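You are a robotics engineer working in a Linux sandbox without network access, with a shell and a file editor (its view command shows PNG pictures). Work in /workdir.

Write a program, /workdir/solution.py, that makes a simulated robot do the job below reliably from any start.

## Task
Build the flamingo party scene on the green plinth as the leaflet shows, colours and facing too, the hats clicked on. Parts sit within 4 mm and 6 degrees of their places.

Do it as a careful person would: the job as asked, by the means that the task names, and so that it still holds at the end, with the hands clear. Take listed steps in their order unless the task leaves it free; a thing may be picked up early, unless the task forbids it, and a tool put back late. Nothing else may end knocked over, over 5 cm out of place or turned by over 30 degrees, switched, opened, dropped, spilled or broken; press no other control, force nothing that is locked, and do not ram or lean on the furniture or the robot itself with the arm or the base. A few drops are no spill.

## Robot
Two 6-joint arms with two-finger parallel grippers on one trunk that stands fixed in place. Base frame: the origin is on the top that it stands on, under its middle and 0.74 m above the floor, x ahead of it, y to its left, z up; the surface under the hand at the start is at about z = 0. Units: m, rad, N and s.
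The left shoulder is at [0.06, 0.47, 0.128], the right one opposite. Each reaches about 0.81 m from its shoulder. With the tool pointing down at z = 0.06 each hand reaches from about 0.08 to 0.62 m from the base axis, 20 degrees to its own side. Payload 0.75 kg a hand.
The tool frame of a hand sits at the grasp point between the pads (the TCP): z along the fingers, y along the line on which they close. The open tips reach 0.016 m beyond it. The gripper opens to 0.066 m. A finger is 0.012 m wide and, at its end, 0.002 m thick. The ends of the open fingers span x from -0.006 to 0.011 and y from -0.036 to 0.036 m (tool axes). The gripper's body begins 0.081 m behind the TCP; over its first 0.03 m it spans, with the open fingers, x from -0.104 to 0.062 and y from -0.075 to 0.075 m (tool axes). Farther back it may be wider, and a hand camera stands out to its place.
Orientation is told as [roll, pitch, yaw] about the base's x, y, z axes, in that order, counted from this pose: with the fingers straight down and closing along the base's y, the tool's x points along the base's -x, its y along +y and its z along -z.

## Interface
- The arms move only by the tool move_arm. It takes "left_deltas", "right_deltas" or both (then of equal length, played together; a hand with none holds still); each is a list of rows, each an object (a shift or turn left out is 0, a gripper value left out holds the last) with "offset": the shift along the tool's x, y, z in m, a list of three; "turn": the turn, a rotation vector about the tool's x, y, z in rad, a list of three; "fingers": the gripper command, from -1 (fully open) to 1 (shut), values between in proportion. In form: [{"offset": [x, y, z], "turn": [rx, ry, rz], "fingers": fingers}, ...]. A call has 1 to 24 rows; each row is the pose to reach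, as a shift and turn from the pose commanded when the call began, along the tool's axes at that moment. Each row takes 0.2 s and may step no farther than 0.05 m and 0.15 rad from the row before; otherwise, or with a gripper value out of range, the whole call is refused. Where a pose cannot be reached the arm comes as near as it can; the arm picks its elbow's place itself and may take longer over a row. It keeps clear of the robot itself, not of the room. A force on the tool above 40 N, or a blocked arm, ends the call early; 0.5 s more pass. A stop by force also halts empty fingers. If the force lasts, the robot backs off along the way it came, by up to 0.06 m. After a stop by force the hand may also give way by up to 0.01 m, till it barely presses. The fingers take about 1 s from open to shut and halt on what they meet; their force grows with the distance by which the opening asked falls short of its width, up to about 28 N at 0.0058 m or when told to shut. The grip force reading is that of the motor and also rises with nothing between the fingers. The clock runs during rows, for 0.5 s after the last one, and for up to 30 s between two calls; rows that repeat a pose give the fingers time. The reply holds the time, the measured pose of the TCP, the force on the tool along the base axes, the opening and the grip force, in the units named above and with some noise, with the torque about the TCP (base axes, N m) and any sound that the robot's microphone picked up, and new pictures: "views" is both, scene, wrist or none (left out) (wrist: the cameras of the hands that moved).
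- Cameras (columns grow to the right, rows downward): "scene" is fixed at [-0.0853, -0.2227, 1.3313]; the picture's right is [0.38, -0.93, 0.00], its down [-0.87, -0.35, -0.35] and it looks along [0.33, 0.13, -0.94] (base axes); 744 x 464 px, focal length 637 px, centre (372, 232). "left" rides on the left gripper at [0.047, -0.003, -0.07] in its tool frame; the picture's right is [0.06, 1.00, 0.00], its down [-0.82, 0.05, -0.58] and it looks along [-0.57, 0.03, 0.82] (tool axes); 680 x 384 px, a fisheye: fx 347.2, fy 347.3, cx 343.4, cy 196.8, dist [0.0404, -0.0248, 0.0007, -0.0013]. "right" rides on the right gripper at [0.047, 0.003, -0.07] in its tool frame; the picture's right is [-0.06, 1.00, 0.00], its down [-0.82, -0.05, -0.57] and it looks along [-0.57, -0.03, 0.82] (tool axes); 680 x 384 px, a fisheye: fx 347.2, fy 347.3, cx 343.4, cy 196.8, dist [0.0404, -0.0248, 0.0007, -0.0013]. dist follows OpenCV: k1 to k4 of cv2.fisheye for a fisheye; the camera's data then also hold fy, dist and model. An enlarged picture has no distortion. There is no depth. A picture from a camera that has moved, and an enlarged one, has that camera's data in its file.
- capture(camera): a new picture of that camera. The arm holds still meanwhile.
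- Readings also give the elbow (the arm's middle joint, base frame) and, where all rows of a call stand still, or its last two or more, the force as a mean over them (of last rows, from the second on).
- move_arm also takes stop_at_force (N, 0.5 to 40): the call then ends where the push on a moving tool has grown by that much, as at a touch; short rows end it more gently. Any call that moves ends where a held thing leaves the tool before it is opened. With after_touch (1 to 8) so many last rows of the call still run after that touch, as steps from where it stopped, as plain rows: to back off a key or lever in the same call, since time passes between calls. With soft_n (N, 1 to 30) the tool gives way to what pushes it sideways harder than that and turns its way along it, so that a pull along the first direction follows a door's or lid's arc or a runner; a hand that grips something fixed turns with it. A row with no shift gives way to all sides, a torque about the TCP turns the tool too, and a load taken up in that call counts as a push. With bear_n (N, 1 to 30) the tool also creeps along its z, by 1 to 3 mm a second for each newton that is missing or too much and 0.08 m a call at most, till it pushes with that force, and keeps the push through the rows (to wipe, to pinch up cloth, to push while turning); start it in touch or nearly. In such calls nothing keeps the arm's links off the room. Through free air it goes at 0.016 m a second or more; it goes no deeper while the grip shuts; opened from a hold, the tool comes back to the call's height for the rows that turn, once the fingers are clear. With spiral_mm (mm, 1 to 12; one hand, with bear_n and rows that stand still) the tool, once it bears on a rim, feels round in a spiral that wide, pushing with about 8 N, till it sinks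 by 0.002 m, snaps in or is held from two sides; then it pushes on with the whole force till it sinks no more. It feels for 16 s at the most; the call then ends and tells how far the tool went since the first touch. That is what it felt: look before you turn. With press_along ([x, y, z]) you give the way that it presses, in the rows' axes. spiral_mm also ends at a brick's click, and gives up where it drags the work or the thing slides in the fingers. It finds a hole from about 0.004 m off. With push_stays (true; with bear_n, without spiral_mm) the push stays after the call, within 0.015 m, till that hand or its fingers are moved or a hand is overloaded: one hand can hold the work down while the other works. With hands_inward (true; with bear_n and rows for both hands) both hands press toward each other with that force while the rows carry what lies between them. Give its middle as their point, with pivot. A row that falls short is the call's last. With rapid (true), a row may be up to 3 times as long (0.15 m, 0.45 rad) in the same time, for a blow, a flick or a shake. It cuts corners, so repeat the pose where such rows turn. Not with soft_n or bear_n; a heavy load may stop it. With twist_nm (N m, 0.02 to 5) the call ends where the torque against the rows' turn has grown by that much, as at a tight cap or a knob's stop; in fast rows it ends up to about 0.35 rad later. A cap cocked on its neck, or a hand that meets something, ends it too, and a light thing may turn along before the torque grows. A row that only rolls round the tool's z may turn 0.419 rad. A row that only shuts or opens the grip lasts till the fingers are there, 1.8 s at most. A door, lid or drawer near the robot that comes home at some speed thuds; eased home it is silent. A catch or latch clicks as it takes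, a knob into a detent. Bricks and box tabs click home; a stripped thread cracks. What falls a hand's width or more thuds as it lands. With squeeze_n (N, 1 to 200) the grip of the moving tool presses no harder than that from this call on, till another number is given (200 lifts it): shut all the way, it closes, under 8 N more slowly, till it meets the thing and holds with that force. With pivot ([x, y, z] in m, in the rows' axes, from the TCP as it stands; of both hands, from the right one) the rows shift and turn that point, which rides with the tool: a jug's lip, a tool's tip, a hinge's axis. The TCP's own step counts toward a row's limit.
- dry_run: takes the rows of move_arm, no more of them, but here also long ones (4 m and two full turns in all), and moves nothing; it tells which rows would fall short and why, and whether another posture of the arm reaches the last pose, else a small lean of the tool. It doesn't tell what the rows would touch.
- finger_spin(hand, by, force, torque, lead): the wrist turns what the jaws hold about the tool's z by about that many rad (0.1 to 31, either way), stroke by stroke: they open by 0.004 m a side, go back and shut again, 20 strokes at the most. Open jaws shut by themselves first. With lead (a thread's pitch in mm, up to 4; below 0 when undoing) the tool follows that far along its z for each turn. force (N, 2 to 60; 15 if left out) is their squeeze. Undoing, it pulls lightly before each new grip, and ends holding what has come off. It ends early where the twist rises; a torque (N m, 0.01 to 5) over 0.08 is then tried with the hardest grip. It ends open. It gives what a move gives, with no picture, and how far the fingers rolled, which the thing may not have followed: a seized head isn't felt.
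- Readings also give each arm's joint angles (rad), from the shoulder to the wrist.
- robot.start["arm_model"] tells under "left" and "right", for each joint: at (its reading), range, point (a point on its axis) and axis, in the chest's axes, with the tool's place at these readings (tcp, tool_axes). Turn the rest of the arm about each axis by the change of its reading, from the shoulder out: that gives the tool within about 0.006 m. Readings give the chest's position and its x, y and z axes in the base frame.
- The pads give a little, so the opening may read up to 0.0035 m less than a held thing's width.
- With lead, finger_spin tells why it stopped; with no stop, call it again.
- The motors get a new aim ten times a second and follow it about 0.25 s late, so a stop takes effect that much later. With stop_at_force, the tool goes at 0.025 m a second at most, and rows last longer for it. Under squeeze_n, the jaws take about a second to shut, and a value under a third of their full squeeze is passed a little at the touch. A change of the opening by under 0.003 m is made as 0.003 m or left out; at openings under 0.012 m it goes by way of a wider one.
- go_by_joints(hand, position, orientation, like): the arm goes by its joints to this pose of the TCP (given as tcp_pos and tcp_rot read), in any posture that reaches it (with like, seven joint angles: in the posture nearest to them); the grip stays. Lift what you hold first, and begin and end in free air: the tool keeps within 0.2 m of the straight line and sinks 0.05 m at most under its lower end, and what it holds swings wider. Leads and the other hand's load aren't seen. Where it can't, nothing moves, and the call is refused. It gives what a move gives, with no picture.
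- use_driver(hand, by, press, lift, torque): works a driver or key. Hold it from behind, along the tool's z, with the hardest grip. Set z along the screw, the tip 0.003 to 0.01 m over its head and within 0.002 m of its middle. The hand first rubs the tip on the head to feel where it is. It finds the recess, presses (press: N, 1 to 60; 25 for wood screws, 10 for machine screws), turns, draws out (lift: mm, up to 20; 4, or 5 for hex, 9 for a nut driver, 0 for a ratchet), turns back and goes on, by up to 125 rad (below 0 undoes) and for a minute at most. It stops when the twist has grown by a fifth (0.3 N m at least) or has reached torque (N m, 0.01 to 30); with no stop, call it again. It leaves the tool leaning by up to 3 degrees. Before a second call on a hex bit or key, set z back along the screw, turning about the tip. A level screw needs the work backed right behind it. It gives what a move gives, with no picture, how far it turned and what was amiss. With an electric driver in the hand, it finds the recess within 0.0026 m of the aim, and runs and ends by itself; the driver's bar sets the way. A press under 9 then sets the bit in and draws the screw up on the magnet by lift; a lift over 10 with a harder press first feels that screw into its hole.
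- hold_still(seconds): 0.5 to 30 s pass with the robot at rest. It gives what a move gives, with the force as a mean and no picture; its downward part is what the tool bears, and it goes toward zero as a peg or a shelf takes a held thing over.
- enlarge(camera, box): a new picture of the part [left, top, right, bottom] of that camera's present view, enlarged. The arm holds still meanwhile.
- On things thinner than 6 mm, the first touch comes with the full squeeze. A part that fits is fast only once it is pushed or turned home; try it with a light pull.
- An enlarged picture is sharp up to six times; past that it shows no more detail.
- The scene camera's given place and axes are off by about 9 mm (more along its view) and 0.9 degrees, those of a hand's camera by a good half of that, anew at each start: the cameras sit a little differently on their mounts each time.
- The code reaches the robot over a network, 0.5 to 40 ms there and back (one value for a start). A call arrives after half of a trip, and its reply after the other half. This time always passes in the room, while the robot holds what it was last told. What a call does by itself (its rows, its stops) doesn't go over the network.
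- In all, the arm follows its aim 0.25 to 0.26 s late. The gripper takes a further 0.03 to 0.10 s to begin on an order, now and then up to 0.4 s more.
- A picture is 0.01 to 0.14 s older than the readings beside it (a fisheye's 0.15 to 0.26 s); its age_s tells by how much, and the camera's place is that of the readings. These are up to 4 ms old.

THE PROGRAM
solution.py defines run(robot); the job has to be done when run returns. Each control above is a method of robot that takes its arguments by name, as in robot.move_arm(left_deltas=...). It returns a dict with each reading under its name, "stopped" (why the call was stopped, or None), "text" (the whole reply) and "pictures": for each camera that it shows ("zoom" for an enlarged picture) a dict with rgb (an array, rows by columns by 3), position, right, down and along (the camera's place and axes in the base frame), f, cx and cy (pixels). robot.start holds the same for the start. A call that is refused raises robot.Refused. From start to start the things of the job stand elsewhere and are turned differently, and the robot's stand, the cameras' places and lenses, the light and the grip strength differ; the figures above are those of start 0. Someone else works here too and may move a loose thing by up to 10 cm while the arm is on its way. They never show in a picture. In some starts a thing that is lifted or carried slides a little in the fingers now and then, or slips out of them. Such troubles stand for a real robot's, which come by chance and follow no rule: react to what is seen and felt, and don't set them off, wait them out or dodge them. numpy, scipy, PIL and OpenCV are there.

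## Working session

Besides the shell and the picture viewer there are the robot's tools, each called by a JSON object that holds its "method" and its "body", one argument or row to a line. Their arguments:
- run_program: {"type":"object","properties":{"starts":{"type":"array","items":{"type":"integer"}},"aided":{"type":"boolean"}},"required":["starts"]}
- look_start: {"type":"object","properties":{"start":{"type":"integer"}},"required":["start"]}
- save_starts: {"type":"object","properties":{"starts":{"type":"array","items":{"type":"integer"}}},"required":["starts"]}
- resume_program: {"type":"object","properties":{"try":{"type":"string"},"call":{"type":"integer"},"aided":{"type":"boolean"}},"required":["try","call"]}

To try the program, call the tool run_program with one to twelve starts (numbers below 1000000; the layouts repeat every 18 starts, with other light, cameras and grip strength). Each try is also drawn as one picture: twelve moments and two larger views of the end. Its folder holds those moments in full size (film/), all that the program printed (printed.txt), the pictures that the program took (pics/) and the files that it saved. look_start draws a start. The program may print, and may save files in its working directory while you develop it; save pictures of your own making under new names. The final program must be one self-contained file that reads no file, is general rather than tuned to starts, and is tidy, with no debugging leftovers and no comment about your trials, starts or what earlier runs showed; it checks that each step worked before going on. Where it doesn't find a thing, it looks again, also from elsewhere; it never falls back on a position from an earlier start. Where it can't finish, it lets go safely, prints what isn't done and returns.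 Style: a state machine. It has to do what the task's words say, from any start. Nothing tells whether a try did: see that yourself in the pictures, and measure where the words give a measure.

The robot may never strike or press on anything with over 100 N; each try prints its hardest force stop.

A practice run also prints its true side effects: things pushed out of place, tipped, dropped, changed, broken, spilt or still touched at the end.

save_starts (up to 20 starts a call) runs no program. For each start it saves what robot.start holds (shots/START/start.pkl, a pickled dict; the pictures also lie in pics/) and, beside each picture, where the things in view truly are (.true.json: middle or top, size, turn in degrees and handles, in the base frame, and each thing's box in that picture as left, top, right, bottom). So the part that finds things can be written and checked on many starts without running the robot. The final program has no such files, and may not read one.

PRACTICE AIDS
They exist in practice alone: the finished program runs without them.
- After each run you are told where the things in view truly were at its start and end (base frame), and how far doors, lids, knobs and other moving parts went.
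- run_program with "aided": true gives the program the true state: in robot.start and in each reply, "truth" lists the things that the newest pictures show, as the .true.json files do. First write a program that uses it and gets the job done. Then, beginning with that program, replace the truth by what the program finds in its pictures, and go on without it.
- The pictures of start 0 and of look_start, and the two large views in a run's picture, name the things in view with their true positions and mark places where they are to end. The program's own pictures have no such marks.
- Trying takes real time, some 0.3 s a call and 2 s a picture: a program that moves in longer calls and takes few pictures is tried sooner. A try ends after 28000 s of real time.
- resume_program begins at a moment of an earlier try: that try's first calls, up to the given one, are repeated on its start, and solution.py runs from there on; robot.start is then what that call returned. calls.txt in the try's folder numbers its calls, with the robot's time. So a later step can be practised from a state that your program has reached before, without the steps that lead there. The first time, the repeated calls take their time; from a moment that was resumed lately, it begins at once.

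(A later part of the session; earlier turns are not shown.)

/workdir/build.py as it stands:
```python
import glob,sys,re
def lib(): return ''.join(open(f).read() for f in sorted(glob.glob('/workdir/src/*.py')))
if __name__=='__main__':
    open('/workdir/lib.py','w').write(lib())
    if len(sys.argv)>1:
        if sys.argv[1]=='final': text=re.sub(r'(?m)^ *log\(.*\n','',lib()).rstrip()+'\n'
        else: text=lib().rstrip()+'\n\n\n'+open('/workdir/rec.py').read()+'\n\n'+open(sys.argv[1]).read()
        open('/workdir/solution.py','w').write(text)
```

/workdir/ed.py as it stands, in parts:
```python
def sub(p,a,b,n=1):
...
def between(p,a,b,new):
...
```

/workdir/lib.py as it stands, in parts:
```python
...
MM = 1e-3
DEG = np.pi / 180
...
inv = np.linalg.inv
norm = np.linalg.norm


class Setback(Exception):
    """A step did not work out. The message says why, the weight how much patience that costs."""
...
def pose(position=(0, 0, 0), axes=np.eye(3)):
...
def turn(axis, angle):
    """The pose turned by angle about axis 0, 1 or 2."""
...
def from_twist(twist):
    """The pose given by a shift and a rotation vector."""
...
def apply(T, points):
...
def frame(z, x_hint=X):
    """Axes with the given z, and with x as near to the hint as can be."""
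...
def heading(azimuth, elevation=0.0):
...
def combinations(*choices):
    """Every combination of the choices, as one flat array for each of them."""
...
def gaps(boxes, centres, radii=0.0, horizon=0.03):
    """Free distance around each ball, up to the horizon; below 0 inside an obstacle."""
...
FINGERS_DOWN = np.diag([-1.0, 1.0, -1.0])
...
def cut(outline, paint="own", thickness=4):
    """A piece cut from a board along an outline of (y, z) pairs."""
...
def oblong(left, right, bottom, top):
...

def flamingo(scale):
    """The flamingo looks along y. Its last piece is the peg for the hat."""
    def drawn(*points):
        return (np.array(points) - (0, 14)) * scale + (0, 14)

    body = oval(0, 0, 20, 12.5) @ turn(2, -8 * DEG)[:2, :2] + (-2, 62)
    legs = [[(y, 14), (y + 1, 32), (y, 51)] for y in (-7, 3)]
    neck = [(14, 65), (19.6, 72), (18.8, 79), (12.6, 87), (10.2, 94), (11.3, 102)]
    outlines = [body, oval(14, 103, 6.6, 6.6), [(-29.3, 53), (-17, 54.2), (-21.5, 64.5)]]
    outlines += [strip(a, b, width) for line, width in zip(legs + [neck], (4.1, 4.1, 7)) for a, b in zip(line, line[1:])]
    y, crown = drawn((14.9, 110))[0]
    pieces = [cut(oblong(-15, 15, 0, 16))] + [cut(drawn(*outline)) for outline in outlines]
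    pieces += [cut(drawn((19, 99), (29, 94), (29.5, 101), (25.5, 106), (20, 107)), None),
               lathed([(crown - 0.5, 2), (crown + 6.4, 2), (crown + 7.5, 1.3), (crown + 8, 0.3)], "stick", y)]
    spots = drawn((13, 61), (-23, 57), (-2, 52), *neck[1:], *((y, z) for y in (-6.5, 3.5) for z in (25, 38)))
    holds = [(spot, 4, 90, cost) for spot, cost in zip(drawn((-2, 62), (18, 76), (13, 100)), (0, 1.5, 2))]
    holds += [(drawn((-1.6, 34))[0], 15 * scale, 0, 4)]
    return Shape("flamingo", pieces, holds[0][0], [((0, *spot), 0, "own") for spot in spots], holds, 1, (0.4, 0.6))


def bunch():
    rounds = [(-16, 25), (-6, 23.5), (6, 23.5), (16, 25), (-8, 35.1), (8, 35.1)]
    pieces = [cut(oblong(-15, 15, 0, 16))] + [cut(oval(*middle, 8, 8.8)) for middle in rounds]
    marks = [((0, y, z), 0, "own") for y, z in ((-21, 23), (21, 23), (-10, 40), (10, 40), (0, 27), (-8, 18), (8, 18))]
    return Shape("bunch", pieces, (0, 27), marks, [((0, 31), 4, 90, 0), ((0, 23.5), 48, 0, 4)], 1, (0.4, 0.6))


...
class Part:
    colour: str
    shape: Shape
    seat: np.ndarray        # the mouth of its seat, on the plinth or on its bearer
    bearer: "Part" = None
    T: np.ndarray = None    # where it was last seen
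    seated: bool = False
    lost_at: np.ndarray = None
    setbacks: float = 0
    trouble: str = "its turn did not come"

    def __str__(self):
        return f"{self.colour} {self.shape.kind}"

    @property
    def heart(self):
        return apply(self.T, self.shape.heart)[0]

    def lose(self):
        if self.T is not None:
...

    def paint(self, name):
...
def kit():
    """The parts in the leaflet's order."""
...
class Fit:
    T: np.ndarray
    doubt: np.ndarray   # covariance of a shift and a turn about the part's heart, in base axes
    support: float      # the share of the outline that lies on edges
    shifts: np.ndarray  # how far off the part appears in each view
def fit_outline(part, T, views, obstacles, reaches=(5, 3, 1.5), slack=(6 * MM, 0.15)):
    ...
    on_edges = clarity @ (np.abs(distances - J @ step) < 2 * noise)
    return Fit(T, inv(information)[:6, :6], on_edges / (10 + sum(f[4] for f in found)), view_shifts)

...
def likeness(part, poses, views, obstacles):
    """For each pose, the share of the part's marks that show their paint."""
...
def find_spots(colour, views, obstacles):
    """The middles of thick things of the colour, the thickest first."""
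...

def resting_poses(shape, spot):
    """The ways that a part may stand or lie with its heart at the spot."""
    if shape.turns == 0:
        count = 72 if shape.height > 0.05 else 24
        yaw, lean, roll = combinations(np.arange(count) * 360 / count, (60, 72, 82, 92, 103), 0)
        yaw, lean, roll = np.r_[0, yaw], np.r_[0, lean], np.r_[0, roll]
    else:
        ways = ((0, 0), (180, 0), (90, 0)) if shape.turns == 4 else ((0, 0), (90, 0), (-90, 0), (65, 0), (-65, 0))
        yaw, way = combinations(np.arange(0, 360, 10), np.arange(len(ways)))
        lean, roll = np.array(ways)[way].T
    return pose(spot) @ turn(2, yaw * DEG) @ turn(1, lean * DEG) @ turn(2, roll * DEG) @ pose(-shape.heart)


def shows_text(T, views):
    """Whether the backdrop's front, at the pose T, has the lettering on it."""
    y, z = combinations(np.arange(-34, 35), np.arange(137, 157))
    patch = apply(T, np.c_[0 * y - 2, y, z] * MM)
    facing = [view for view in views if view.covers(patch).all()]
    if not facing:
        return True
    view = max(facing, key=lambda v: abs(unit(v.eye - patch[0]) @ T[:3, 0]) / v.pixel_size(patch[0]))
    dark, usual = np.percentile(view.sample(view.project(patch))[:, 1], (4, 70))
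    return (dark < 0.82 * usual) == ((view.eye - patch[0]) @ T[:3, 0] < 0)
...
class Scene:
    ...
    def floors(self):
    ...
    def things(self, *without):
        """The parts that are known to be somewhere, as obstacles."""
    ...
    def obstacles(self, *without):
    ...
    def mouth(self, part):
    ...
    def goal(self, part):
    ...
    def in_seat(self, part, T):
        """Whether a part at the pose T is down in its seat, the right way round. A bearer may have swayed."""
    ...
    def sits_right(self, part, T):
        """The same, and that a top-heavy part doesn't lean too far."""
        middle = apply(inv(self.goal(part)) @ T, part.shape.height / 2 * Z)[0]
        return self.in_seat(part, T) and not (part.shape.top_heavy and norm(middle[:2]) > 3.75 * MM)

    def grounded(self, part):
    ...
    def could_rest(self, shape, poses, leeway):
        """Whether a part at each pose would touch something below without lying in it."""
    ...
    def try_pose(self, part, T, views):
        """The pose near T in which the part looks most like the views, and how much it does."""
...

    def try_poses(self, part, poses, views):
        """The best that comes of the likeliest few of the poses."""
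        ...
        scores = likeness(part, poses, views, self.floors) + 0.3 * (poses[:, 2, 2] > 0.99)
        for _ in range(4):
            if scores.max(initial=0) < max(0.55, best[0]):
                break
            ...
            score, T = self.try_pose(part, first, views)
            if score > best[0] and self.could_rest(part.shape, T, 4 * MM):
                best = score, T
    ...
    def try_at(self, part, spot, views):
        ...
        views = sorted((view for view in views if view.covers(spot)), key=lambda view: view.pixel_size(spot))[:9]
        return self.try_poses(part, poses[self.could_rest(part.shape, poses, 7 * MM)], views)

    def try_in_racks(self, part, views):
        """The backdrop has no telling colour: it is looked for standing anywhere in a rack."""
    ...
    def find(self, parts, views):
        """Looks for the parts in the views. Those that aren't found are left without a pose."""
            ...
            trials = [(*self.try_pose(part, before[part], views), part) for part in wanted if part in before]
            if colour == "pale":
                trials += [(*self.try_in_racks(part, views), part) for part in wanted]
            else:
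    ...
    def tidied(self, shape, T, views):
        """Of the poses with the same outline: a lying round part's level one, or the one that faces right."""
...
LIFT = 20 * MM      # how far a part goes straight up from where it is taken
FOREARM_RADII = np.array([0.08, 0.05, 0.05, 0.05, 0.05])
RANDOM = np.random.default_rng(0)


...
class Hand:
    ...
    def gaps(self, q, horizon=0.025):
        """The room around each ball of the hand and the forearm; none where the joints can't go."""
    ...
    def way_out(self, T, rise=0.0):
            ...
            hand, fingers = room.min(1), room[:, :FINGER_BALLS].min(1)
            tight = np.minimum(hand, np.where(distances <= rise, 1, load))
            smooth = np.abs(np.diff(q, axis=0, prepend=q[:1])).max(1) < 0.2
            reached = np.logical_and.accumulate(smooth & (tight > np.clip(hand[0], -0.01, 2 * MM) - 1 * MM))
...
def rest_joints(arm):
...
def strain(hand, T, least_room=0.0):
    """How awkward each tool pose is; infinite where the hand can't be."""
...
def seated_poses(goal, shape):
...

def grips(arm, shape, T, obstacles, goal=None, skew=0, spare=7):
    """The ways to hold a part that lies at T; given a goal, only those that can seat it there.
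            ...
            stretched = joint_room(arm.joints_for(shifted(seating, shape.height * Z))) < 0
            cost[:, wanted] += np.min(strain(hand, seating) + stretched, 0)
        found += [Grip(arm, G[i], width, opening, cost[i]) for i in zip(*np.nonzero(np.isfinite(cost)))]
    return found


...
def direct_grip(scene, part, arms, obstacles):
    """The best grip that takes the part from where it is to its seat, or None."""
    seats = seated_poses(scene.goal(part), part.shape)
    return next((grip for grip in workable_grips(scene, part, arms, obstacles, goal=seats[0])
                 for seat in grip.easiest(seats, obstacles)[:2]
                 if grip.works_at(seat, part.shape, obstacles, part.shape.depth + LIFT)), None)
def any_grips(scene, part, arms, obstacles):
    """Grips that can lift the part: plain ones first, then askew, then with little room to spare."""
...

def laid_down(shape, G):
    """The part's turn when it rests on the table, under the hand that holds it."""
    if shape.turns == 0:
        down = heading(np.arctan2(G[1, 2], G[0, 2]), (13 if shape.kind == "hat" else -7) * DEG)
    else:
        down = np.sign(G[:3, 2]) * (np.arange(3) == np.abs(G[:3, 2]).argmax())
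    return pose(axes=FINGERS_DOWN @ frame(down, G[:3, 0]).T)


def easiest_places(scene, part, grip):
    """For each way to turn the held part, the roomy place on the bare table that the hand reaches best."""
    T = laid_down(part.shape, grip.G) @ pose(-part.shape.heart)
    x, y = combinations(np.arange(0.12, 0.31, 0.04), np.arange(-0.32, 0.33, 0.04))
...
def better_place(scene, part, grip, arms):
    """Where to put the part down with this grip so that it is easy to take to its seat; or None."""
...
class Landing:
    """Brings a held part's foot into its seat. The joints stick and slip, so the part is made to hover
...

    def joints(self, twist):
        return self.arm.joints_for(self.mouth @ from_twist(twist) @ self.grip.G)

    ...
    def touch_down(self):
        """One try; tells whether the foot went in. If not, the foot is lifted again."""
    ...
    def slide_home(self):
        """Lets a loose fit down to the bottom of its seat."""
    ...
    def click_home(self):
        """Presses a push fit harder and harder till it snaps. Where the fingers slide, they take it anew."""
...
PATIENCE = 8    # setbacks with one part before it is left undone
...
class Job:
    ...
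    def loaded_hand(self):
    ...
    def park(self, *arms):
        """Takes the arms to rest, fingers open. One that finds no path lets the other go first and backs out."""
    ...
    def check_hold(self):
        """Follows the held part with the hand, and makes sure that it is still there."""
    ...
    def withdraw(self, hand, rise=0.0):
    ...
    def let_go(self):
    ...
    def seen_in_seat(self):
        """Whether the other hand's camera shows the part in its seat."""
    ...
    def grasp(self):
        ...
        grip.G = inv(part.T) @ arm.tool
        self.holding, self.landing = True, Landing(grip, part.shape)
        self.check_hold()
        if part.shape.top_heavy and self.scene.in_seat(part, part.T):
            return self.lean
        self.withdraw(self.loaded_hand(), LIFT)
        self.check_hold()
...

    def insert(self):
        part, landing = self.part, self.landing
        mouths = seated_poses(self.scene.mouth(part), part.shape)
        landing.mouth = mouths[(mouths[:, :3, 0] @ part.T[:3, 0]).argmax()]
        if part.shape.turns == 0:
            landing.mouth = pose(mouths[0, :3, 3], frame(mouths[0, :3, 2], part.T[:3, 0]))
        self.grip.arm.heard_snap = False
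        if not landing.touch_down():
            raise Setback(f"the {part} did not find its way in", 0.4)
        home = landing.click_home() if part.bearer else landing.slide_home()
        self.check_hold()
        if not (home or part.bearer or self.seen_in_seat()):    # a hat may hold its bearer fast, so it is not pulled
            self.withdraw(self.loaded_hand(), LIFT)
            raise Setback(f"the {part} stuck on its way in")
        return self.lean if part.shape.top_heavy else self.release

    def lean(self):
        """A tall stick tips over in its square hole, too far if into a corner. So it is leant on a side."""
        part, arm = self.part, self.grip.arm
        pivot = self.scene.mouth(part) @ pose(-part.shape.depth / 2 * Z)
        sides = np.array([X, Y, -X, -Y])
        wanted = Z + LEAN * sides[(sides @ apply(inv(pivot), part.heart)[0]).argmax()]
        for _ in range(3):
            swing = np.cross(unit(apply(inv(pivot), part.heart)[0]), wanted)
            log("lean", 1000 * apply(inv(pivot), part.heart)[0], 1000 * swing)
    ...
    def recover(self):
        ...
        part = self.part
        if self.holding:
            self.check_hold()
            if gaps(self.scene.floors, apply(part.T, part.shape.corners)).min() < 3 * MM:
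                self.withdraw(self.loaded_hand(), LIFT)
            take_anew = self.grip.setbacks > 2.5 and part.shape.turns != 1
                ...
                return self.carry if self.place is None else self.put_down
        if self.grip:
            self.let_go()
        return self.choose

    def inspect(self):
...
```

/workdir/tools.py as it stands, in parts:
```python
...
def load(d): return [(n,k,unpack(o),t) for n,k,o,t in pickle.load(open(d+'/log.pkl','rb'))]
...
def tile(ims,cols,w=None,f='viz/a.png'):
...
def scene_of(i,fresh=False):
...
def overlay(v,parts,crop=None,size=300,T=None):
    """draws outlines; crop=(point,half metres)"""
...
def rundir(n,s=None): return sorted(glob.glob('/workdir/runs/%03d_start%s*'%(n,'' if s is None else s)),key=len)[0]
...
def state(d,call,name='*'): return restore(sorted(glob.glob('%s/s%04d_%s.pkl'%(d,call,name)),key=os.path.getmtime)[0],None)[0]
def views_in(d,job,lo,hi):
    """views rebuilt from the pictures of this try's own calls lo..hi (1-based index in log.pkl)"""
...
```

View /workdir/viz/a.png

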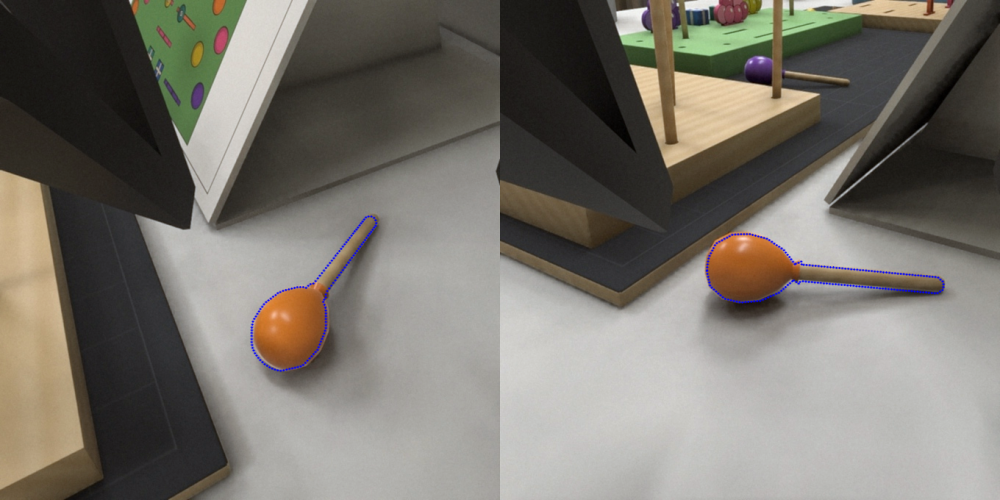

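```bash
cd /workdir && export OMP_NUM_THREADS=1 OPENBLAS_NUM_THREADS=1 && cat ed.py plan_test.py && cat > e9.py <<'E'
from ed import *
# load may start inside a padded obstacle
sub('i','''            tight = np.minimum(hand, np.where(distances <= rise, 1, load))
''','''            rising = distances <= rise
            excused = np.clip(2 * MM - load[rising][-1], 0, 0.012)      # a part may lie in an obstacle's padding
            tight = np.minimum(hand, np.where(rising, 1, load + excused))
''')
sub('i','''RANDOM = np.random.default_rng(0)
''','')
sub('a','''norm = np.linalg.norm
''','''norm = np.linalg.norm
RANDOM = np.random.default_rng(0)
''')
# shapes: marks on the feet, part flags
sub('f','''*((y, z) for y in (-6.5, 3.5) for z in (25, 38)))
''','''*((y, z) for y in (-6.5, 3.5) for z in (25, 38)))
    spots = np.r_[spots, FOOT_SPOTS]
''')
sub('f','''    marks = [((0, y, z), 0, "own") for y, z in ((-21, 23), (21, 23), (-10, 40), (10, 40), (0, 27), (-8, 18), (8, 18))]
''','''    spots = [(-21, 23), (21, 23), (-10, 40), (10, 40), (0, 27), (-8, 18), (8, 18), *FOOT_SPOTS]
    marks = [((0, *spot), 0, "own") for spot in spots]
''')
sub('f','''def flamingo(scale):''','''FOOT = cut(oblong(-15, 15, 0, 16))      # the tab that a flamingo or a bunch stands on
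FOOT_SPOTS = [(-12, 3), (12, 3)]


def flamingo(scale):''')
sub('f','pieces = [cut(oblong(-15, 15, 0, 16))] + ','pieces = [FOOT] + ',0)
sub('f','''    seated: bool = False
''','''    handled: bool = False   # once it has been in the hand, it may have fallen any way
    clicked: bool = False
    seated: bool = False
''')
sub('h','''        return self.try_poses(part, poses[self.could_rest(part.shape, poses, 7 * MM)], views)
''','''        best = self.try_poses(part, poses[self.could_rest(part.shape, poses, 7 * MM)], views)
        if part.handled and part.shape.turns == 1 and best[0] < 0.75:
            best = max(best, self.try_poses(part, tumbled_poses(part, spot, views, self.floors), views, 15 * MM),
                       key=lambda trial: trial[0])
        return best
''')
sub('h','def try_poses(self, part, poses, views):','def try_poses(self, part, poses, views, leeway=4 * MM):')
sub('h','self.could_rest(part.shape, T, 4 * MM)','self.could_rest(part.shape, T, leeway)')
sub('h','''            if colour == "pale":
''','''            trials += [(*self.try_pose(part, self.goal(part), views), part) for part in wanted if part.handled]
            if colour == "pale":
''')
between('g','def resting_poses','def shows_text','''def resting_poses(shape, spot):
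    """The ways that a part may stand or lie with its heart at the spot."""
    if shape.turns == 0:
        yaw, lean = combinations(np.arange(0, 360, 5 if shape.height > 0.05 else 15), (60, 72, 82, 92, 103))
        yaw, lean = np.r_[0, yaw], np.r_[0, lean]
    else:
        yaw, lean = combinations(np.arange(0, 360, 10), (0, 180, 90) if shape.turns == 4 else (0, 90, -90, 65, -65))
    return pose(spot) @ turn(2, yaw * DEG) @ turn(1, lean * DEG) @ pose(-shape.heart)


def tumbled_poses(part, spot, views, obstacles):
    """Likely poses of a fallen part at the spot, bred from turns drawn at random."""
    poses = pose(spot, Rotation.from_quat(RANDOM.normal(size=(3000, 4))).as_matrix())
    foot = pose(-part.shape.heart)
    for spread in (0.2, 0.1, 0.05):
        best = poses[np.argsort(-likeness(part, poses @ foot, views, obstacles))[:50]]
        nudges = RANDOM.normal(0, spread * np.repeat([0.025, 1], 3), (15, len(best), 6))
        poses = np.concatenate([best, *(best @ from_twist(twists) for twists in nudges)])
    return poses @ foot


''')
sub('g','''    doubt: np.ndarray   # covariance of a shift and a turn about the part's heart, in base axes
''','')
sub('g','Fit(T, inv(information)[:6, :6], on_edges','Fit(T, on_edges')
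E
python3 e9.py && cat > t.py <<'E'
from tools import *
ims=[]
for s,call in ((48,162),(49,428),(51,446),(59,428),(57,529)):
    d=rundir(28,s);job=state(d,call,'search');V=views_in(d,job,call,call+12)[:2];p=job.part;p.handled=True
    t=time.time();job.scene.find([p],V);print(s,p,time.time()-t)
    c=job.scene.plinth[:3,3]+.03*Z if p.T is None else p.heart
    for v in V: ims.append(overlay(v,[p],(c,.08),380))
    if p.T is not None:
        g=direct_grip(job.scene,p,job.arms,job.scene.obstacles(p));print(' direct',g and (g.arm.side,g.cost,g.G[:3,2]))
tile(ims,4)
E
python3 t.py
```

```text
def sub(p,a,b,n=1):
    p='/workdir/src/'+[f for f in __import__('os').listdir('/workdir/src') if f.startswith(p+'_')][0]
    s=open(p).read();assert a in s,(p,a);assert n==0 or s.count(a)==1,(p,a,s.count(a));open(p,'w').write(s.replace(a,b))
def between(p,a,b,new):
    p='/workdir/src/'+[f for f in __import__('os').listdir('/workdir/src') if f.startswith(p+'_')][0]
    s=open(p).read();i=s.index(a);j=s.index(b,i) if b else len(s);open(p,'w').write(s[:i]+new+s[j:])
from tools import *
def desc(g,T):
    z=g.G[:3,2];return '%s w%.0f at%s a%.0f c%.1f'%(g.arm.side[0],g.width*1000,np.round(apply(g.G,[.0025,0,.016])[0,1:]*1000),np.degrees(np.arccos(-z[2])),g.cost)
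for i in map(int,sys.argv[1:]):
    A,V,S,tr=scene_of(i);arms=list(A.values())
    for a in arms: a.reading=rest_joints(a)-a.offsets
    out=[];t0=time.time()
    for p in S.parts:
        if p.T is None: out.append('%s MISSING'%p)
        else:
            ob=S.obstacles(p);g=direct_grip(S,p,arms,ob)
            if g is None:
                t=time.time();r=next(((g,pl) for g in any_grips(S,p,arms,ob) for pl in [better_place(S,p,g,arms)] if pl is not None),None);t=time.time()-t
                if r is None: out.append('%s NO GRIP at %s'%(p,p.heart))
                else:
                    p.T=r[1];g=direct_grip(S,p,arms,ob);out.append('%s VIA %s (%.0fs) %s then %s'%(p,desc(r[0],0),t,r[1][:2,3],g and desc(g,0)))
            elif g.cost>8 or os.environ.get('ALL'): out.append('%s %s'%(p,desc(g,0)))
        p.T=S.goal(p);p.seated=True
    print(i,'%.0fs'%(time.time()-t0),' | '.join(out),flush=True)
found pink bunch 0.629 [321.97  33.34  50.  ] [0.22 0.76 0.62]
48 pink bunch 0.28503847122192383
 direct ('left', np.float64(2.787621121797212), array([ 0.,  0., -1.]))
found orange flamingo 0.895 [276.61 -32.9   45.82] [0.03 0.95 0.3 ]
49 orange flamingo 1.3619515895843506
 direct None
51 pink flamingo 1.3755087852478027
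found orange flamingo 0.758 [319.2  -31.9   44.95] [-0.01  0.96  0.27]
59 orange flamingo 1.0394260883331299
 direct None
found teal hat 0.77 [329.77 -63.73 119.45] [-0.01  0.    1.  ]
57 teal hat 0.026814699172973633
 direct ('right', np.float64(2.083288962501321), array([ 0.24,  0.24, -0.94]))
```

View /workdir/viz/a.png

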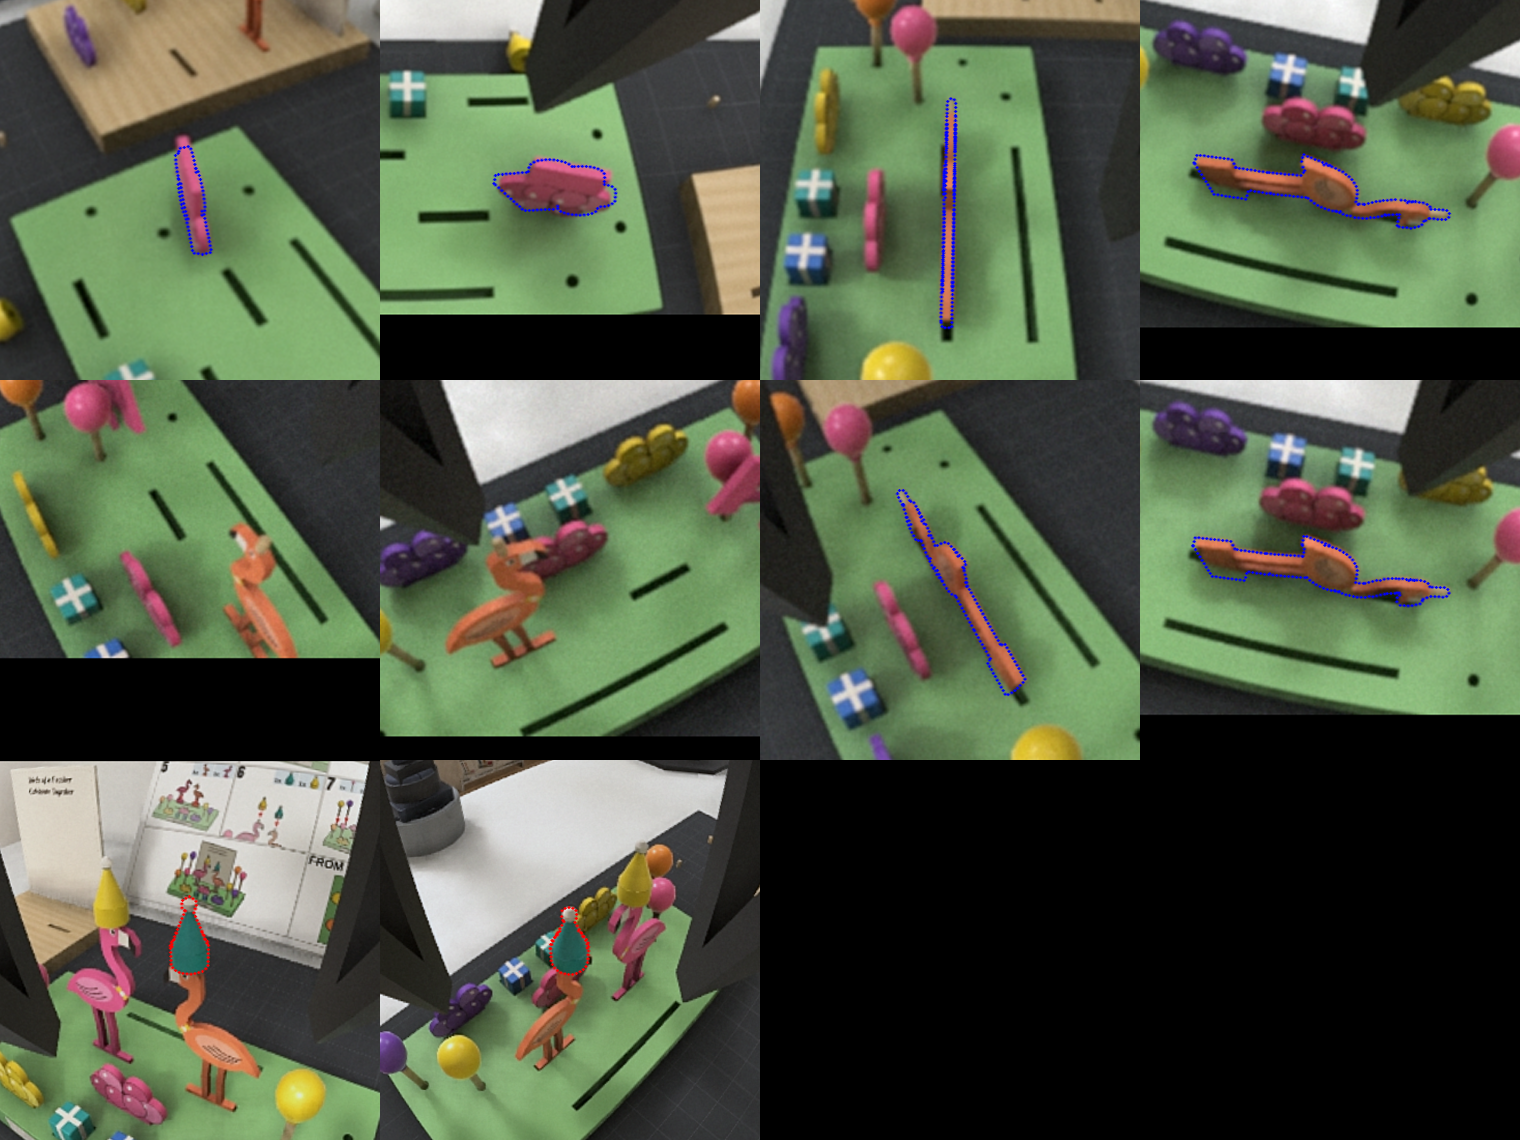

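```bash
cd /workdir && export OMP_NUM_THREADS=1 OPENBLAS_NUM_THREADS=1 && cat > e9.py <<'E'
from ed import *
sub('h','''            best = max(best, self.try_poses(part, tumbled_poses(part, spot, views, self.floors), views, 15 * MM),
                       key=lambda trial: trial[0])
''','''            tumbled = self.try_poses(part, tumbled_poses(part, spot, views, self.floors), views, 20, 15 * MM)
            best = tumbled if tumbled[0] > best[0] else best
''')
sub('h','def try_poses(self, part, poses, views, leeway=4 * MM):','def try_poses(self, part, poses, views, tries=4, leeway=4 * MM):')
sub('h','''        for _ in range(4):
            if scores.max''','''        for _ in range(tries):
            if scores.max''')
between('i','def laid_down','def easiest_places','''def laid_down(shape, G):
    """The part's turn when it rests on the table, under the hand that holds it; on its foot if it can."""
    if shape.turns == 0:
        down = heading(np.arctan2(G[1, 2], G[0, 2]), (13 if shape.kind == "hat" else -7) * DEG)
    elif shape.turns == 1 and G[2, 2] < -0.3 and abs(G[0, 2]) < 0.7:
        down = -Z
    else:
        down = np.sign(G[:3, 2]) * (np.arange(3) == np.abs(G[:3, 2]).argmax())
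    return pose(axes=FINGERS_DOWN @ frame(down, G[:3, 0]).T)


''')
sub('j','''    def joints(self, twist):
''','''    def aim_at(self, mouth, T):
        """Takes the mouth's turn that suits a part hanging at the pose T."""
        if self.shape.turns == 0:
            self.mouth = pose(mouth[:3, 3], frame(mouth[:3, 2], T[:3, 0]))
        else:
            self.mouth = nearest_turn(mouth, self.shape, T)
        self.arm.heard_snap = False

    def joints(self, twist):
''')
sub('i','''def grips(arm, shape''','''def nearest_turn(goal, shape, T):
    poses = seated_poses(goal, shape)
    return poses[(poses[:, :3, 0] @ T[:3, 0]).argmax()]


def grips(arm, shape''')
sub('k','''        seats = seated_poses(scene.goal(part), part.shape)
        seat = seats[(seats[:, :3, 0] @ part.T[:3, 0]).argmax()]
''','''        seat = nearest_turn(scene.goal(part), part.shape, part.T)
''')
between('k','    def insert(self):','    def lean(self):','''    def insert(self):
        part, landing = self.part, self.landing
        landing.aim_at(self.scene.mouth(part), part.T)
        if not landing.touch_down():
            raise Setback(f"the {part} did not find its way in", 0.4)
        if part.bearer:
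            return self.click
        home = landing.slide_home()
        self.check_hold()
        if not (home or self.seen_in_seat()):
            self.withdraw(self.loaded_hand(), LIFT)
            raise Setback(f"the {part} stuck on its way in")
        return self.lean if part.shape.top_heavy else self.release

    def click(self):
        """Presses a hat home. On its peg it counts as put down: a pull might lift the bearer with it."""
        self.holding = False
        self.part.clicked = self.landing.click_home()
        self.check_hold()
        if not self.part.clicked:
            raise Setback(f"the {self.part} was not heard to click on", PATIENCE / 3)
        return self.release

''')
sub('k','''        self.holding, self.landing = True, Landing(grip, part.shape)
        self.check_hold()
        if part.shape.top_heavy and self.scene.in_seat(part, part.T):
            return self.lean
''','''        self.holding, part.handled, self.landing = True, True, Landing(grip, part.shape)
        self.check_hold()
        if (part.bearer or part.shape.top_heavy) and self.scene.in_seat(part, part.T):
            self.landing.aim_at(self.scene.mouth(part), part.T)
            return self.click if part.bearer else self.lean
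''')
sub('k','''        if self.holding:
            self.let_go()
        self.park(*self.arms)
        return None''','''        if self.grip:
            self.let_go()
        self.park(*self.arms)
        return None''')
sub('h','''        """The same, and that a top-heavy part doesn't lean too far."""
        middle = apply(inv(self.goal(part)) @ T, part.shape.height / 2 * Z)[0]
        return self.in_seat(part, T) and not (part.shape.top_heavy and norm(middle[:2]) > 3.75 * MM)
''','''        """The same, and that a hat has clicked on and a top-heavy part doesn't lean too far."""
        middle = apply(inv(self.goal(part)) @ T, part.shape.height / 2 * Z)[0]
        leans = part.shape.top_heavy and norm(middle[:2]) > 3.75 * MM
        return self.in_seat(part, T) and not leans and (part.clicked or part.bearer is None)
''')
sub('h','for part in wanted if part.handled]','for part in wanted\n                       if part.handled and (part.bearer is None or part.bearer.seated)]')
E
python3 e9.py && cat > t.py <<'E'
from tools import *
ims=[]
for s,call,n in ((48,162,2),(49,428,2),(51,446,6),(59,428,2)):
    d=rundir(28,s);job=state(d,call,'search');V=views_in(d,job,call,call+40)[:n];p=job.part;p.handled=True;S=job.scene
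    t=time.time();job.scene.find([p],V);print(s,p,time.time()-t)
    c=job.scene.plinth[:3,3]+.03*Z if p.T is None else p.heart
    for v in V[-4:]: ims.append(overlay(v,[p],(c,.08),300))
    for k in range(3):
      if p.T is not None:
        ob=S.obstacles(p);g=direct_grip(S,p,job.arms,ob);print(' direct',g and (g.arm.side,g.cost,g.G[:3,2]))
        if g: break
        r=next(((g,pl) for g in any_grips(S,p,job.arms,ob) for pl in [better_place(S,p,g,job.arms)] if pl is not None),None)
        print(' via',r and (r[0].arm.side,r[0].G[:3,2],r[1][:3,3],r[1][2,:3]))
        if not r: break
        p.T=r[1]
tile(ims,5)
E
python3 t.py
```

```text
found pink bunch 0.629 [321.97  33.34  50.  ] [0.22 0.76 0.62]
48 pink bunch 0.5531203746795654
 direct ('left', np.float64(2.8834122643416653), array([ 0.,  0., -1.]))
found orange flamingo 0.902 [276.58 -32.85  45.65] [0.03 0.95 0.3 ]
49 orange flamingo 2.538238763809204
 direct None
 via ('right', array([ 0.,  1., -0.]), array([ 0.12, -0.18,  0.03]), array([ 0., -1.,  0.]))
 direct None
 via ('right', array([ 0.,  1., -0.]), array([ 0.12, -0.18,  0.03]), array([ 0., -1.,  0.]))
 direct None
 via ('right', array([ 0.  ,  0.98, -0.17]), array([ 0.12, -0.22,  0.03]), array([ 0., -1.,  0.]))
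found pink flamingo 0.896 [327.01  67.13  44.39] [ 0.03  0.8  -0.61]
51 pink flamingo 22.22257137298584
 direct None
 via ('left', array([-0.  , -0.98,  0.17]), array([0.09, 0.17, 0.03]), array([0., 1., 0.]))
 direct ('right', np.float64(3.3383083178399344), array([-0.  , -0.5 , -0.87]))
found orange flamingo 0.754 [319.2  -31.89  44.91] [-0.01  0.96  0.27]
59 orange flamingo 2.776538372039795
 direct None
 via ('left', array([ 0.  ,  0.87, -0.5 ]), array([ 0.16, -0.12,  0.  ]), array([0., 0., 1.]))
 direct ('right', np.float64(1.5606263251355563), array([ 0.,  0., -1.]))
```

View /workdir/viz/a.png

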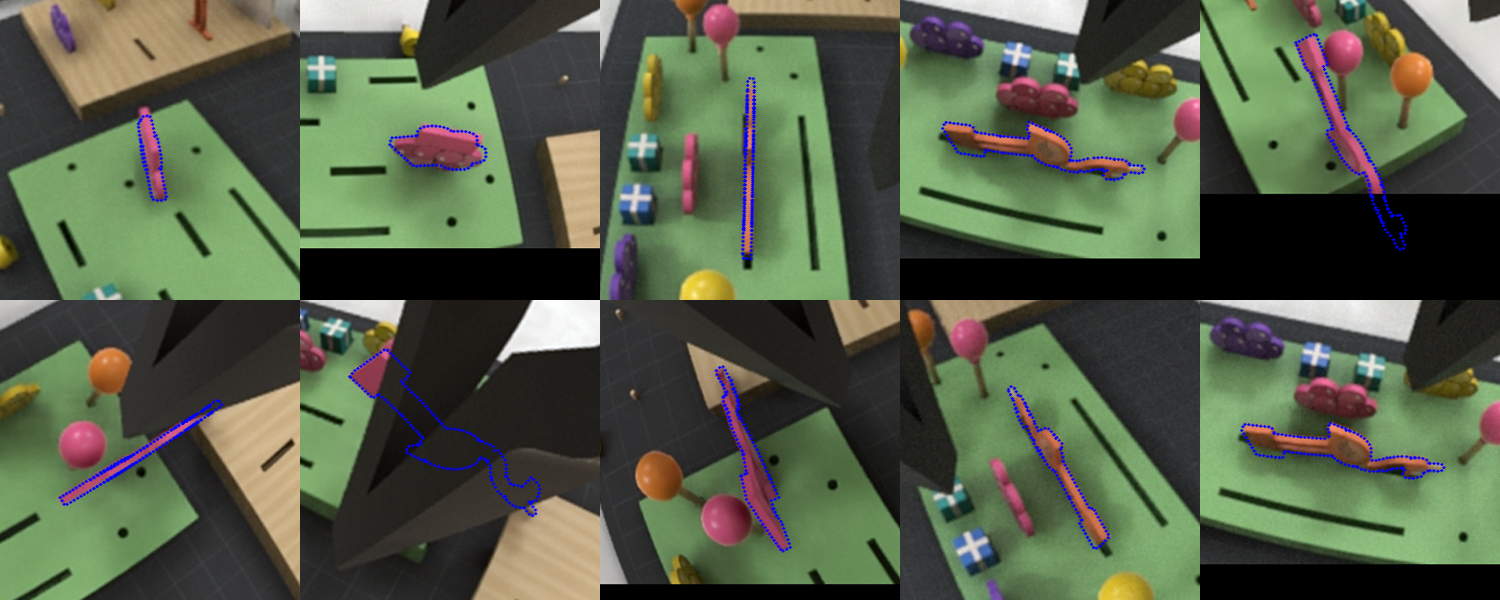

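```bash
cd /workdir && export OMP_NUM_THREADS=1 OPENBLAS_NUM_THREADS=1 && cat > e9.py <<'E'
from ed import *
sub('i','''            cost[:, wanted] += np.min(strain(hand, seating) + stretched, 0)
''','''            cost[:, wanted] += np.min(strain(hand, seating) + stretched, 0)
        elif shape.turns == 1:
            cost += 4 * (G[..., 2, 2] > -0.45)      # such a grip can't stand the part on its foot
''')
E
python3 e9.py && cat > t.py <<'E'
from tools import *
d=rundir(28,48);job=state(d,162,'search');V=views_in(d,job,162,166)[:2];p=job.part;p.handled=True;S=job.scene
j2=state(d,172,'plan')
for VV in (V,j2.views):
    T=pose((.321,.030,.026+.044))@turn(2,-15*DEG)@turn(0,np.pi)
    s,T=S.try_pose(p,T,VV);print(s,apply(T,p.shape.heart),T[:3,2],likeness(p,T,VV,S.floors))
    for spot in find_spots('pink',VV,S.furniture):
        if norm(spot-T[:3,3])<.05:
            P=tumbled_poses(p,spot,VV,S.floors);L=likeness(p,P,VV,S.floors);o=np.argsort(-L)
            print(spot,L[o[:600:40]],P[o[:600:40],2,2],S.try_at(p,spot,VV)[0])
    p.T=None;S.find([p],VV)
d=rundir(28,49);job=state(d,428,'search');V=views_in(d,job,428,440)[:2];p=job.part;p.handled=True;S=job.scene;S.find([p],V)
for k in range(3):
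        ob=S.obstacles(p);g=direct_grip(S,p,job.arms,ob);print(' direct',g and (g.arm.side,g.cost,g.G[:3,2]))
        if g: break
        r=next(((g,pl) for g in any_grips(S,p,job.arms,ob) for pl in [better_place(S,p,g,job.arms)] if pl is not None),None)
        print(' via',r and (r[0].arm.side,r[0].G[:3,2],r[1][:3,3],r[1][2,:3]))
        if not r: break
        p.T=r[1]
E
python3 t.py
```

```text
0.8449788250421223 [[0.32 0.03 0.04]] [-0.  0. -1.] 0.9736842105263158
[0.32 0.03 0.05] [0.97 0.91 0.9  0.87 0.87 0.87 0.85 0.83 0.82 0.82 0.82 0.82 0.79 0.76 0.76] [-0.45  0.98  0.99  0.98  0.99  0.98  0.91  0.55  1.   -0.54 -0.4  -0.58  0.92 -0.25  0.36] 0.6490808707826278
found pink bunch 0.844 [321.14  29.41  42.86] [-0.    0.01 -1.  ]
0.8380068901338076 [[0.32 0.03 0.04]] [ 0.    0.02 -1.  ] 0.9736842105263158
[0.32 0.02 0.05] [0.97 0.97 0.97 0.92 0.92 0.91 0.91 0.91 0.9  0.87 0.85 0.85 0.85 0.82 0.82] [-0.35 -0.38  0.58 -0.18  0.69  0.92  0.67  0.74  0.53  0.95 -0.37  0.63  0.88 -0.42  0.59] 0.45818882882595063
[0.32 0.03 0.06] [0.97 0.92 0.92 0.9  0.9  0.87 0.87 0.87 0.85 0.83 0.82 0.82 0.82 0.79 0.77] [-0.41 -0.59 -0.64  0.98  0.97  0.98  0.88  0.9   0.14  0.98 -0.57 -0.34  0.17  0.96  0.99] 0.4409356613953908
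[0.33 0.04 0.05] [0.97 0.91 0.9  0.9  0.87 0.85 0.83 0.83 0.83 0.83 0.82 0.79 0.77 0.77 0.77] [-0.45  0.94  0.99  0.47  0.38  0.65  0.33  0.42  0.94  0.48  0.41  0.31  0.96  0.94  0.49] 0.40859963235102204
found pink bunch 0.458 [320.48  29.52  48.62] [0.01 0.05 1.  ]
found orange flamingo 0.889 [276.63 -32.91  45.86] [0.03 0.95 0.3 ]
 direct None
 via ('left', array([ 0.  ,  0.77, -0.64]), array([0.12, 0.2 , 0.  ]), array([0., 0., 1.]))
 direct ('left', np.float64(2.0629144003736264), array([-0.  , -0.34, -0.94]))
```

```bash
cd /workdir && export OMP_NUM_THREADS=1 OPENBLAS_NUM_THREADS=1 && cat > e9.py <<'E'
from ed import *
between('h','        if part.handled and part.shape.turns == 1 and best[0]','    def try_in_racks','''        if part.handled and part.shape.turns == 1 and best[0] < 0.75:
            return self.try_tumbled(part, spot, views, best)
        return best

    def try_tumbled(self, part, spot, views, best):
        """A fallen flat part may lie any way, and a roundish one is easily fitted at a wrong turn."""
        trials = [best, self.try_poses(part, tumbled_poses(part, spot, views, self.floors), views, 15 * MM)]
        score, T = max(trials, key=lambda trial: trial[0])
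        if 0.3 < score < 0.75:
            middle = pose(part.shape.height / 2 * Z)
            turned = T @ middle @ turn(0, np.arange(20, 360, 20) * DEG) @ inv(middle)
            trials += [self.try_pose(part, T, views) for T in turned]
        return max(trials, key=lambda trial: trial[0])

''')
sub('h','def try_poses(self, part, poses, views, tries=4, leeway=4 * MM):','def try_poses(self, part, poses, views, leeway=4 * MM):')
sub('h','for _ in range(tries):','for _ in range(4):')
E
python3 e9.py && cat > t.py <<'E'
from tools import *
for s,call,n in ((48,162,2),(49,428,2),(51,446,6),(59,428,2)):
    d=rundir(28,s);job=state(d,call,'search');V=views_in(d,job,call,call+40)[:n];p=job.part;p.handled=True;S=job.scene
    for k in range(3):
        t=time.time();p.T=None;job.scene.find([p],V);print(s,p,time.time()-t)
j2=state(rundir(28,48),172,'plan');p=j2.part;p.handled=True
for k in range(3): p.T=None;j2.scene.find([p],j2.views)
E
python3 t.py
```

```text
found pink bunch 0.851 [321.14  29.32  42.94] [-0.  0. -1.]
48 pink bunch 0.492734432220459
found pink bunch 0.854 [321.15  29.4   42.87] [-0.    0.01 -1.  ]
48 pink bunch 0.5298559665679932
found pink bunch 0.844 [321.14  29.41  42.86] [-0.    0.01 -1.  ]
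48 pink bunch 0.20736455917358398
found orange flamingo 0.893 [276.64 -32.89  45.94] [0.03 0.95 0.3 ]
49 orange flamingo 2.3337323665618896
found orange flamingo 0.895 [276.61 -32.88  45.81] [0.03 0.95 0.3 ]
49 orange flamingo 1.9202227592468262
found orange flamingo 0.895 [276.62 -32.89  45.85] [0.03 0.95 0.3 ]
49 orange flamingo 2.4093594551086426
found pink flamingo 0.908 [326.8   67.19  43.74] [ 0.03  0.8  -0.6 ]
51 pink flamingo 13.35538911819458
found pink flamingo 0.915 [327.    67.24  43.54] [ 0.03  0.8  -0.6 ]
51 pink flamingo 11.458725929260254
found pink flamingo 0.914 [326.82  67.25  43.93] [ 0.03  0.8  -0.6 ]
51 pink flamingo 15.10416293144226
found orange flamingo 0.756 [319.19 -31.89  44.88] [-0.01  0.96  0.27]
59 orange flamingo 1.4957470893859863
found orange flamingo 0.758 [319.18 -31.9   44.87] [-0.01  0.96  0.27]
59 orange flamingo 1.1598777770996094
found orange flamingo 0.754 [319.18 -31.91  44.91] [-0.01  0.96  0.27]
59 orange flamingo 1.1794631481170654
found pink bunch 0.858 [321.34  29.31  43.89] [ 0.    0.02 -1.  ]
found pink bunch 0.85 [321.36  29.37  43.91] [ 0.    0.02 -1.  ]
found pink bunch 0.855 [321.39  29.34  43.81] [ 0.    0.02 -1.  ]
```

```bash
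cd /workdir && export OMP_NUM_THREADS=1 OPENBLAS_NUM_THREADS=1 && cat > t.py <<'E'
from tools import *
im=np.full((700,1100,3),255,'u1');data=[]
def px(p): return (int(550-p[1]*1000),int(650-p[0]*1000))
for i in range(18):
    A,V,S,tr=scene_of(i)
    for row in np.r_[S.floors[3:] if len(S.mat)==2 else S.floors[2:],S.surroundings[1:-6]]:
        c=apply(pose(row[:3],row[3:12].reshape(3,3)),np.array([[1,1,0],[1,-1,0],[-1,-1,0],[-1,1,0]])*row[12:15])
        cv2.polylines(im,[np.array([px(p) for p in c])],True,(200,200,200))
    for k,p in enumerate(S.parts):
        if p.T is None: continue
        col={'present':(0,0,255),'hat':(0,160,0),'short balloon':(255,0,0)}.get(p.shape.kind)
        if col:
            cv2.line(im,px(p.T[:3,3]),px(p.heart),col,1);cv2.circle(im,px(p.heart),6,col,1 if p.T[2,2]<.9 else -1)
            data.append((i,k,p.T))
pickle.dump(data,open('cache/loose.pkl','wb'))
tile([im],1)
E
python3 t.py
```

```text
(no output)
```

View /workdir/viz/a.png

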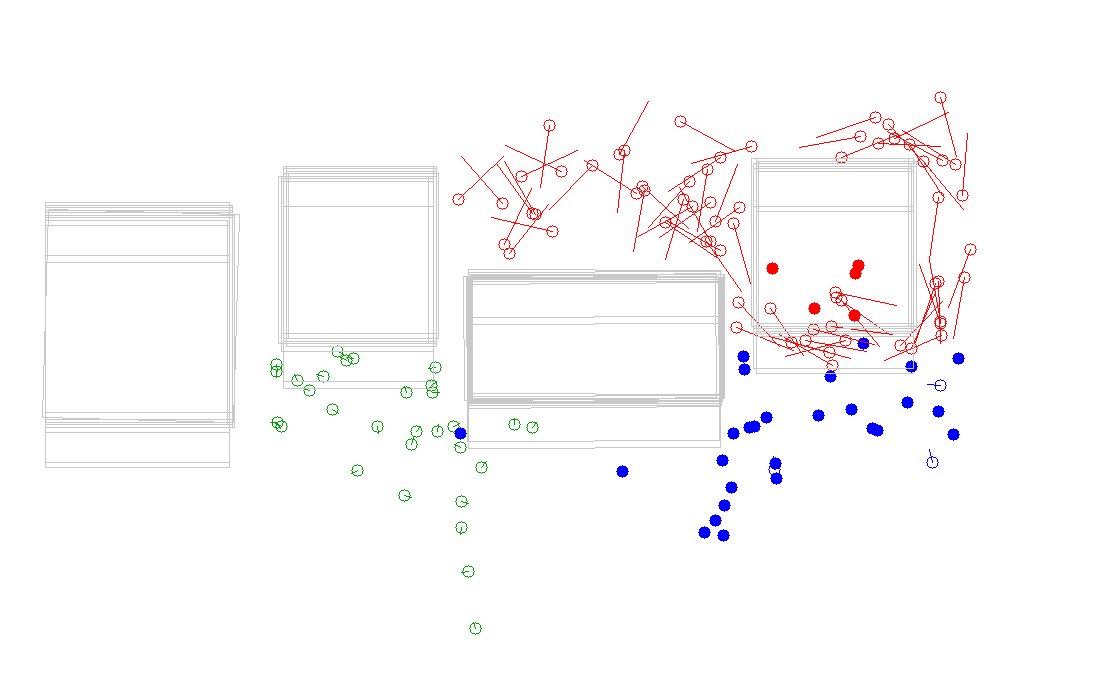

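```bash
cd /workdir && export OMP_NUM_THREADS=1 OPENBLAS_NUM_THREADS=1 && cat > mc.py <<'E'
from tools import *
data=pickle.load(open('cache/loose.pkl','rb'));K=kit()
def floor(S,p):
    z=np.arange(0.04,-0.001,-0.0005);pts=np.c_[np.tile(p[:2],(len(z),1)),z];return z[np.argmax(gaps(S.floors,pts)<=1e-4)]
def sample(S,p,R,sig):
    pool=[apply(T,p.shape.heart)[0] for i,k,T in data if K[k].shape.kind==p.shape.kind]
    while True:
        h=pool[R.integers(len(pool))]+np.r_[R.normal(0,sig,2),0];yaw=R.uniform(0,2*np.pi);f=floor(S,h);sh=p.shape
        if sh.kind=='present':
            lying=R.random()<.2;h[2]=f+(.008 if lying else .013);T=pose(h)@turn(2,yaw)@turn(1,np.pi/2*lying)@pose(-sh.heart)
        elif sh.kind=='hat': h[2]=f+.0082;T=pose(h)@turn(2,yaw)@turn(1,103*DEG)@pose(-sh.heart)
        else:
            h[2]=f+.0104;ff=floor(S,h-heading(yaw)*.06)+.0025;T=pose(h)@turn(2,yaw)@turn(1,np.pi/2-np.arcsin((h[2]-ff)/.062))@pose(-sh.heart)
        b=apply(T,sh.balls[:,:3]);r=sh.balls[:,3]
        if gaps(S.floors[[0,-1]],b,r).min()>-.0025 and gaps(S.floors,b,r).min()>-.0025 and gaps(S.things(p),b,r).min()>.004 and gaps(S.surroundings,b,r).min()>0 and gaps(S.floors[-1:],b,r).min()>.003:
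            return S.tidied(sh,T,[])
def case(n,sig=.02):
    R=np.random.default_rng(n);i=n%18
    if i not in C: 
        A,V,S,tr=scene_of(i);C[i]=(A,S,[p.T for p in S.parts])
    A,S,Ts=C[i];arms=list(A.values())
    for a in arms: a.reading=rest_joints(a)-a.offsets
    k=R.choice([0,1,5,6,7,8,11,12])
    for j,p in enumerate(S.parts): p.T,p.seated,p.setbacks=(S.goal(p),True,0) if j<k else (Ts[j],False,0)
    p=S.parts[k];p.T=sample(S,p,R,sig);return S,p,arms
def solve(S,p,arms):
    out=''
    for _ in range(3):
        ob=S.obstacles(p)
        if direct_grip(S,p,arms,ob): return out+'direct'
        r=next(((g,pl) for g in any_grips(S,p,arms,ob) for pl in [better_place(S,p,g,arms)] if pl is not None),None)
        if r is None: return out+'NOGRIP'
        p.T=r[1];out+='via '
    return out+'LOOP'
C={}
if __name__=='__main__':
    for n in range(*map(int,sys.argv[1:4])):
        S,p,arms=case(n);h=p.heart*1000;z=p.T[:3,2];t=time.time();r=solve(S,p,arms)
        print(n,p.shape.kind.split()[-1],r,h.round(),z,'%.0fs'%(time.time()-t),flush=True)
E
(python3 mc.py 0 600 2 > o1.txt 2>&1 &  python3 mc.py 1 600 2 > o2.txt 2>&1 ; wait) & sleep 560; cat o1.txt o2.txt | awk '{print $2,$3,($3=="via"?$4:"")}' | sort | uniq -c; grep -hE "NOGRIP|LOOP|Error" o1.txt o2.txt
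```

```text
      2 balloon NOGRIP 
    268 balloon direct 
     41 balloon via direct
      5 hat NOGRIP 
    129 hat direct 
     13 hat via direct
      1 present NOGRIP 
    131 present direct 
     10 present via direct
6 balloon NOGRIP [ 483. -211.   32.] [-0.62  0.62  0.48] 3s
20 hat NOGRIP [252. 300.   8.] [-0.96 -0.14 -0.22] 0s
212 present NOGRIP [ 206. -244.    8.] [ 0.23 -0.97  0.  ] 0s
392 hat NOGRIP [302. 132.  14.] [ 0.3  -0.93 -0.22] 0s
480 hat NOGRIP [ 3. 66.  8.] [ 0.96 -0.14 -0.22] 0s
7 hat NOGRIP [296. 198.  14.] [ 0.15  0.96 -0.22] 0s
137 balloon NOGRIP [ 489. -214.   16.] [-0.69 -0.69  0.22] 1s
299 hat NOGRIP [25. 84.  8.] [-0.18 -0.96 -0.22] 0s
```

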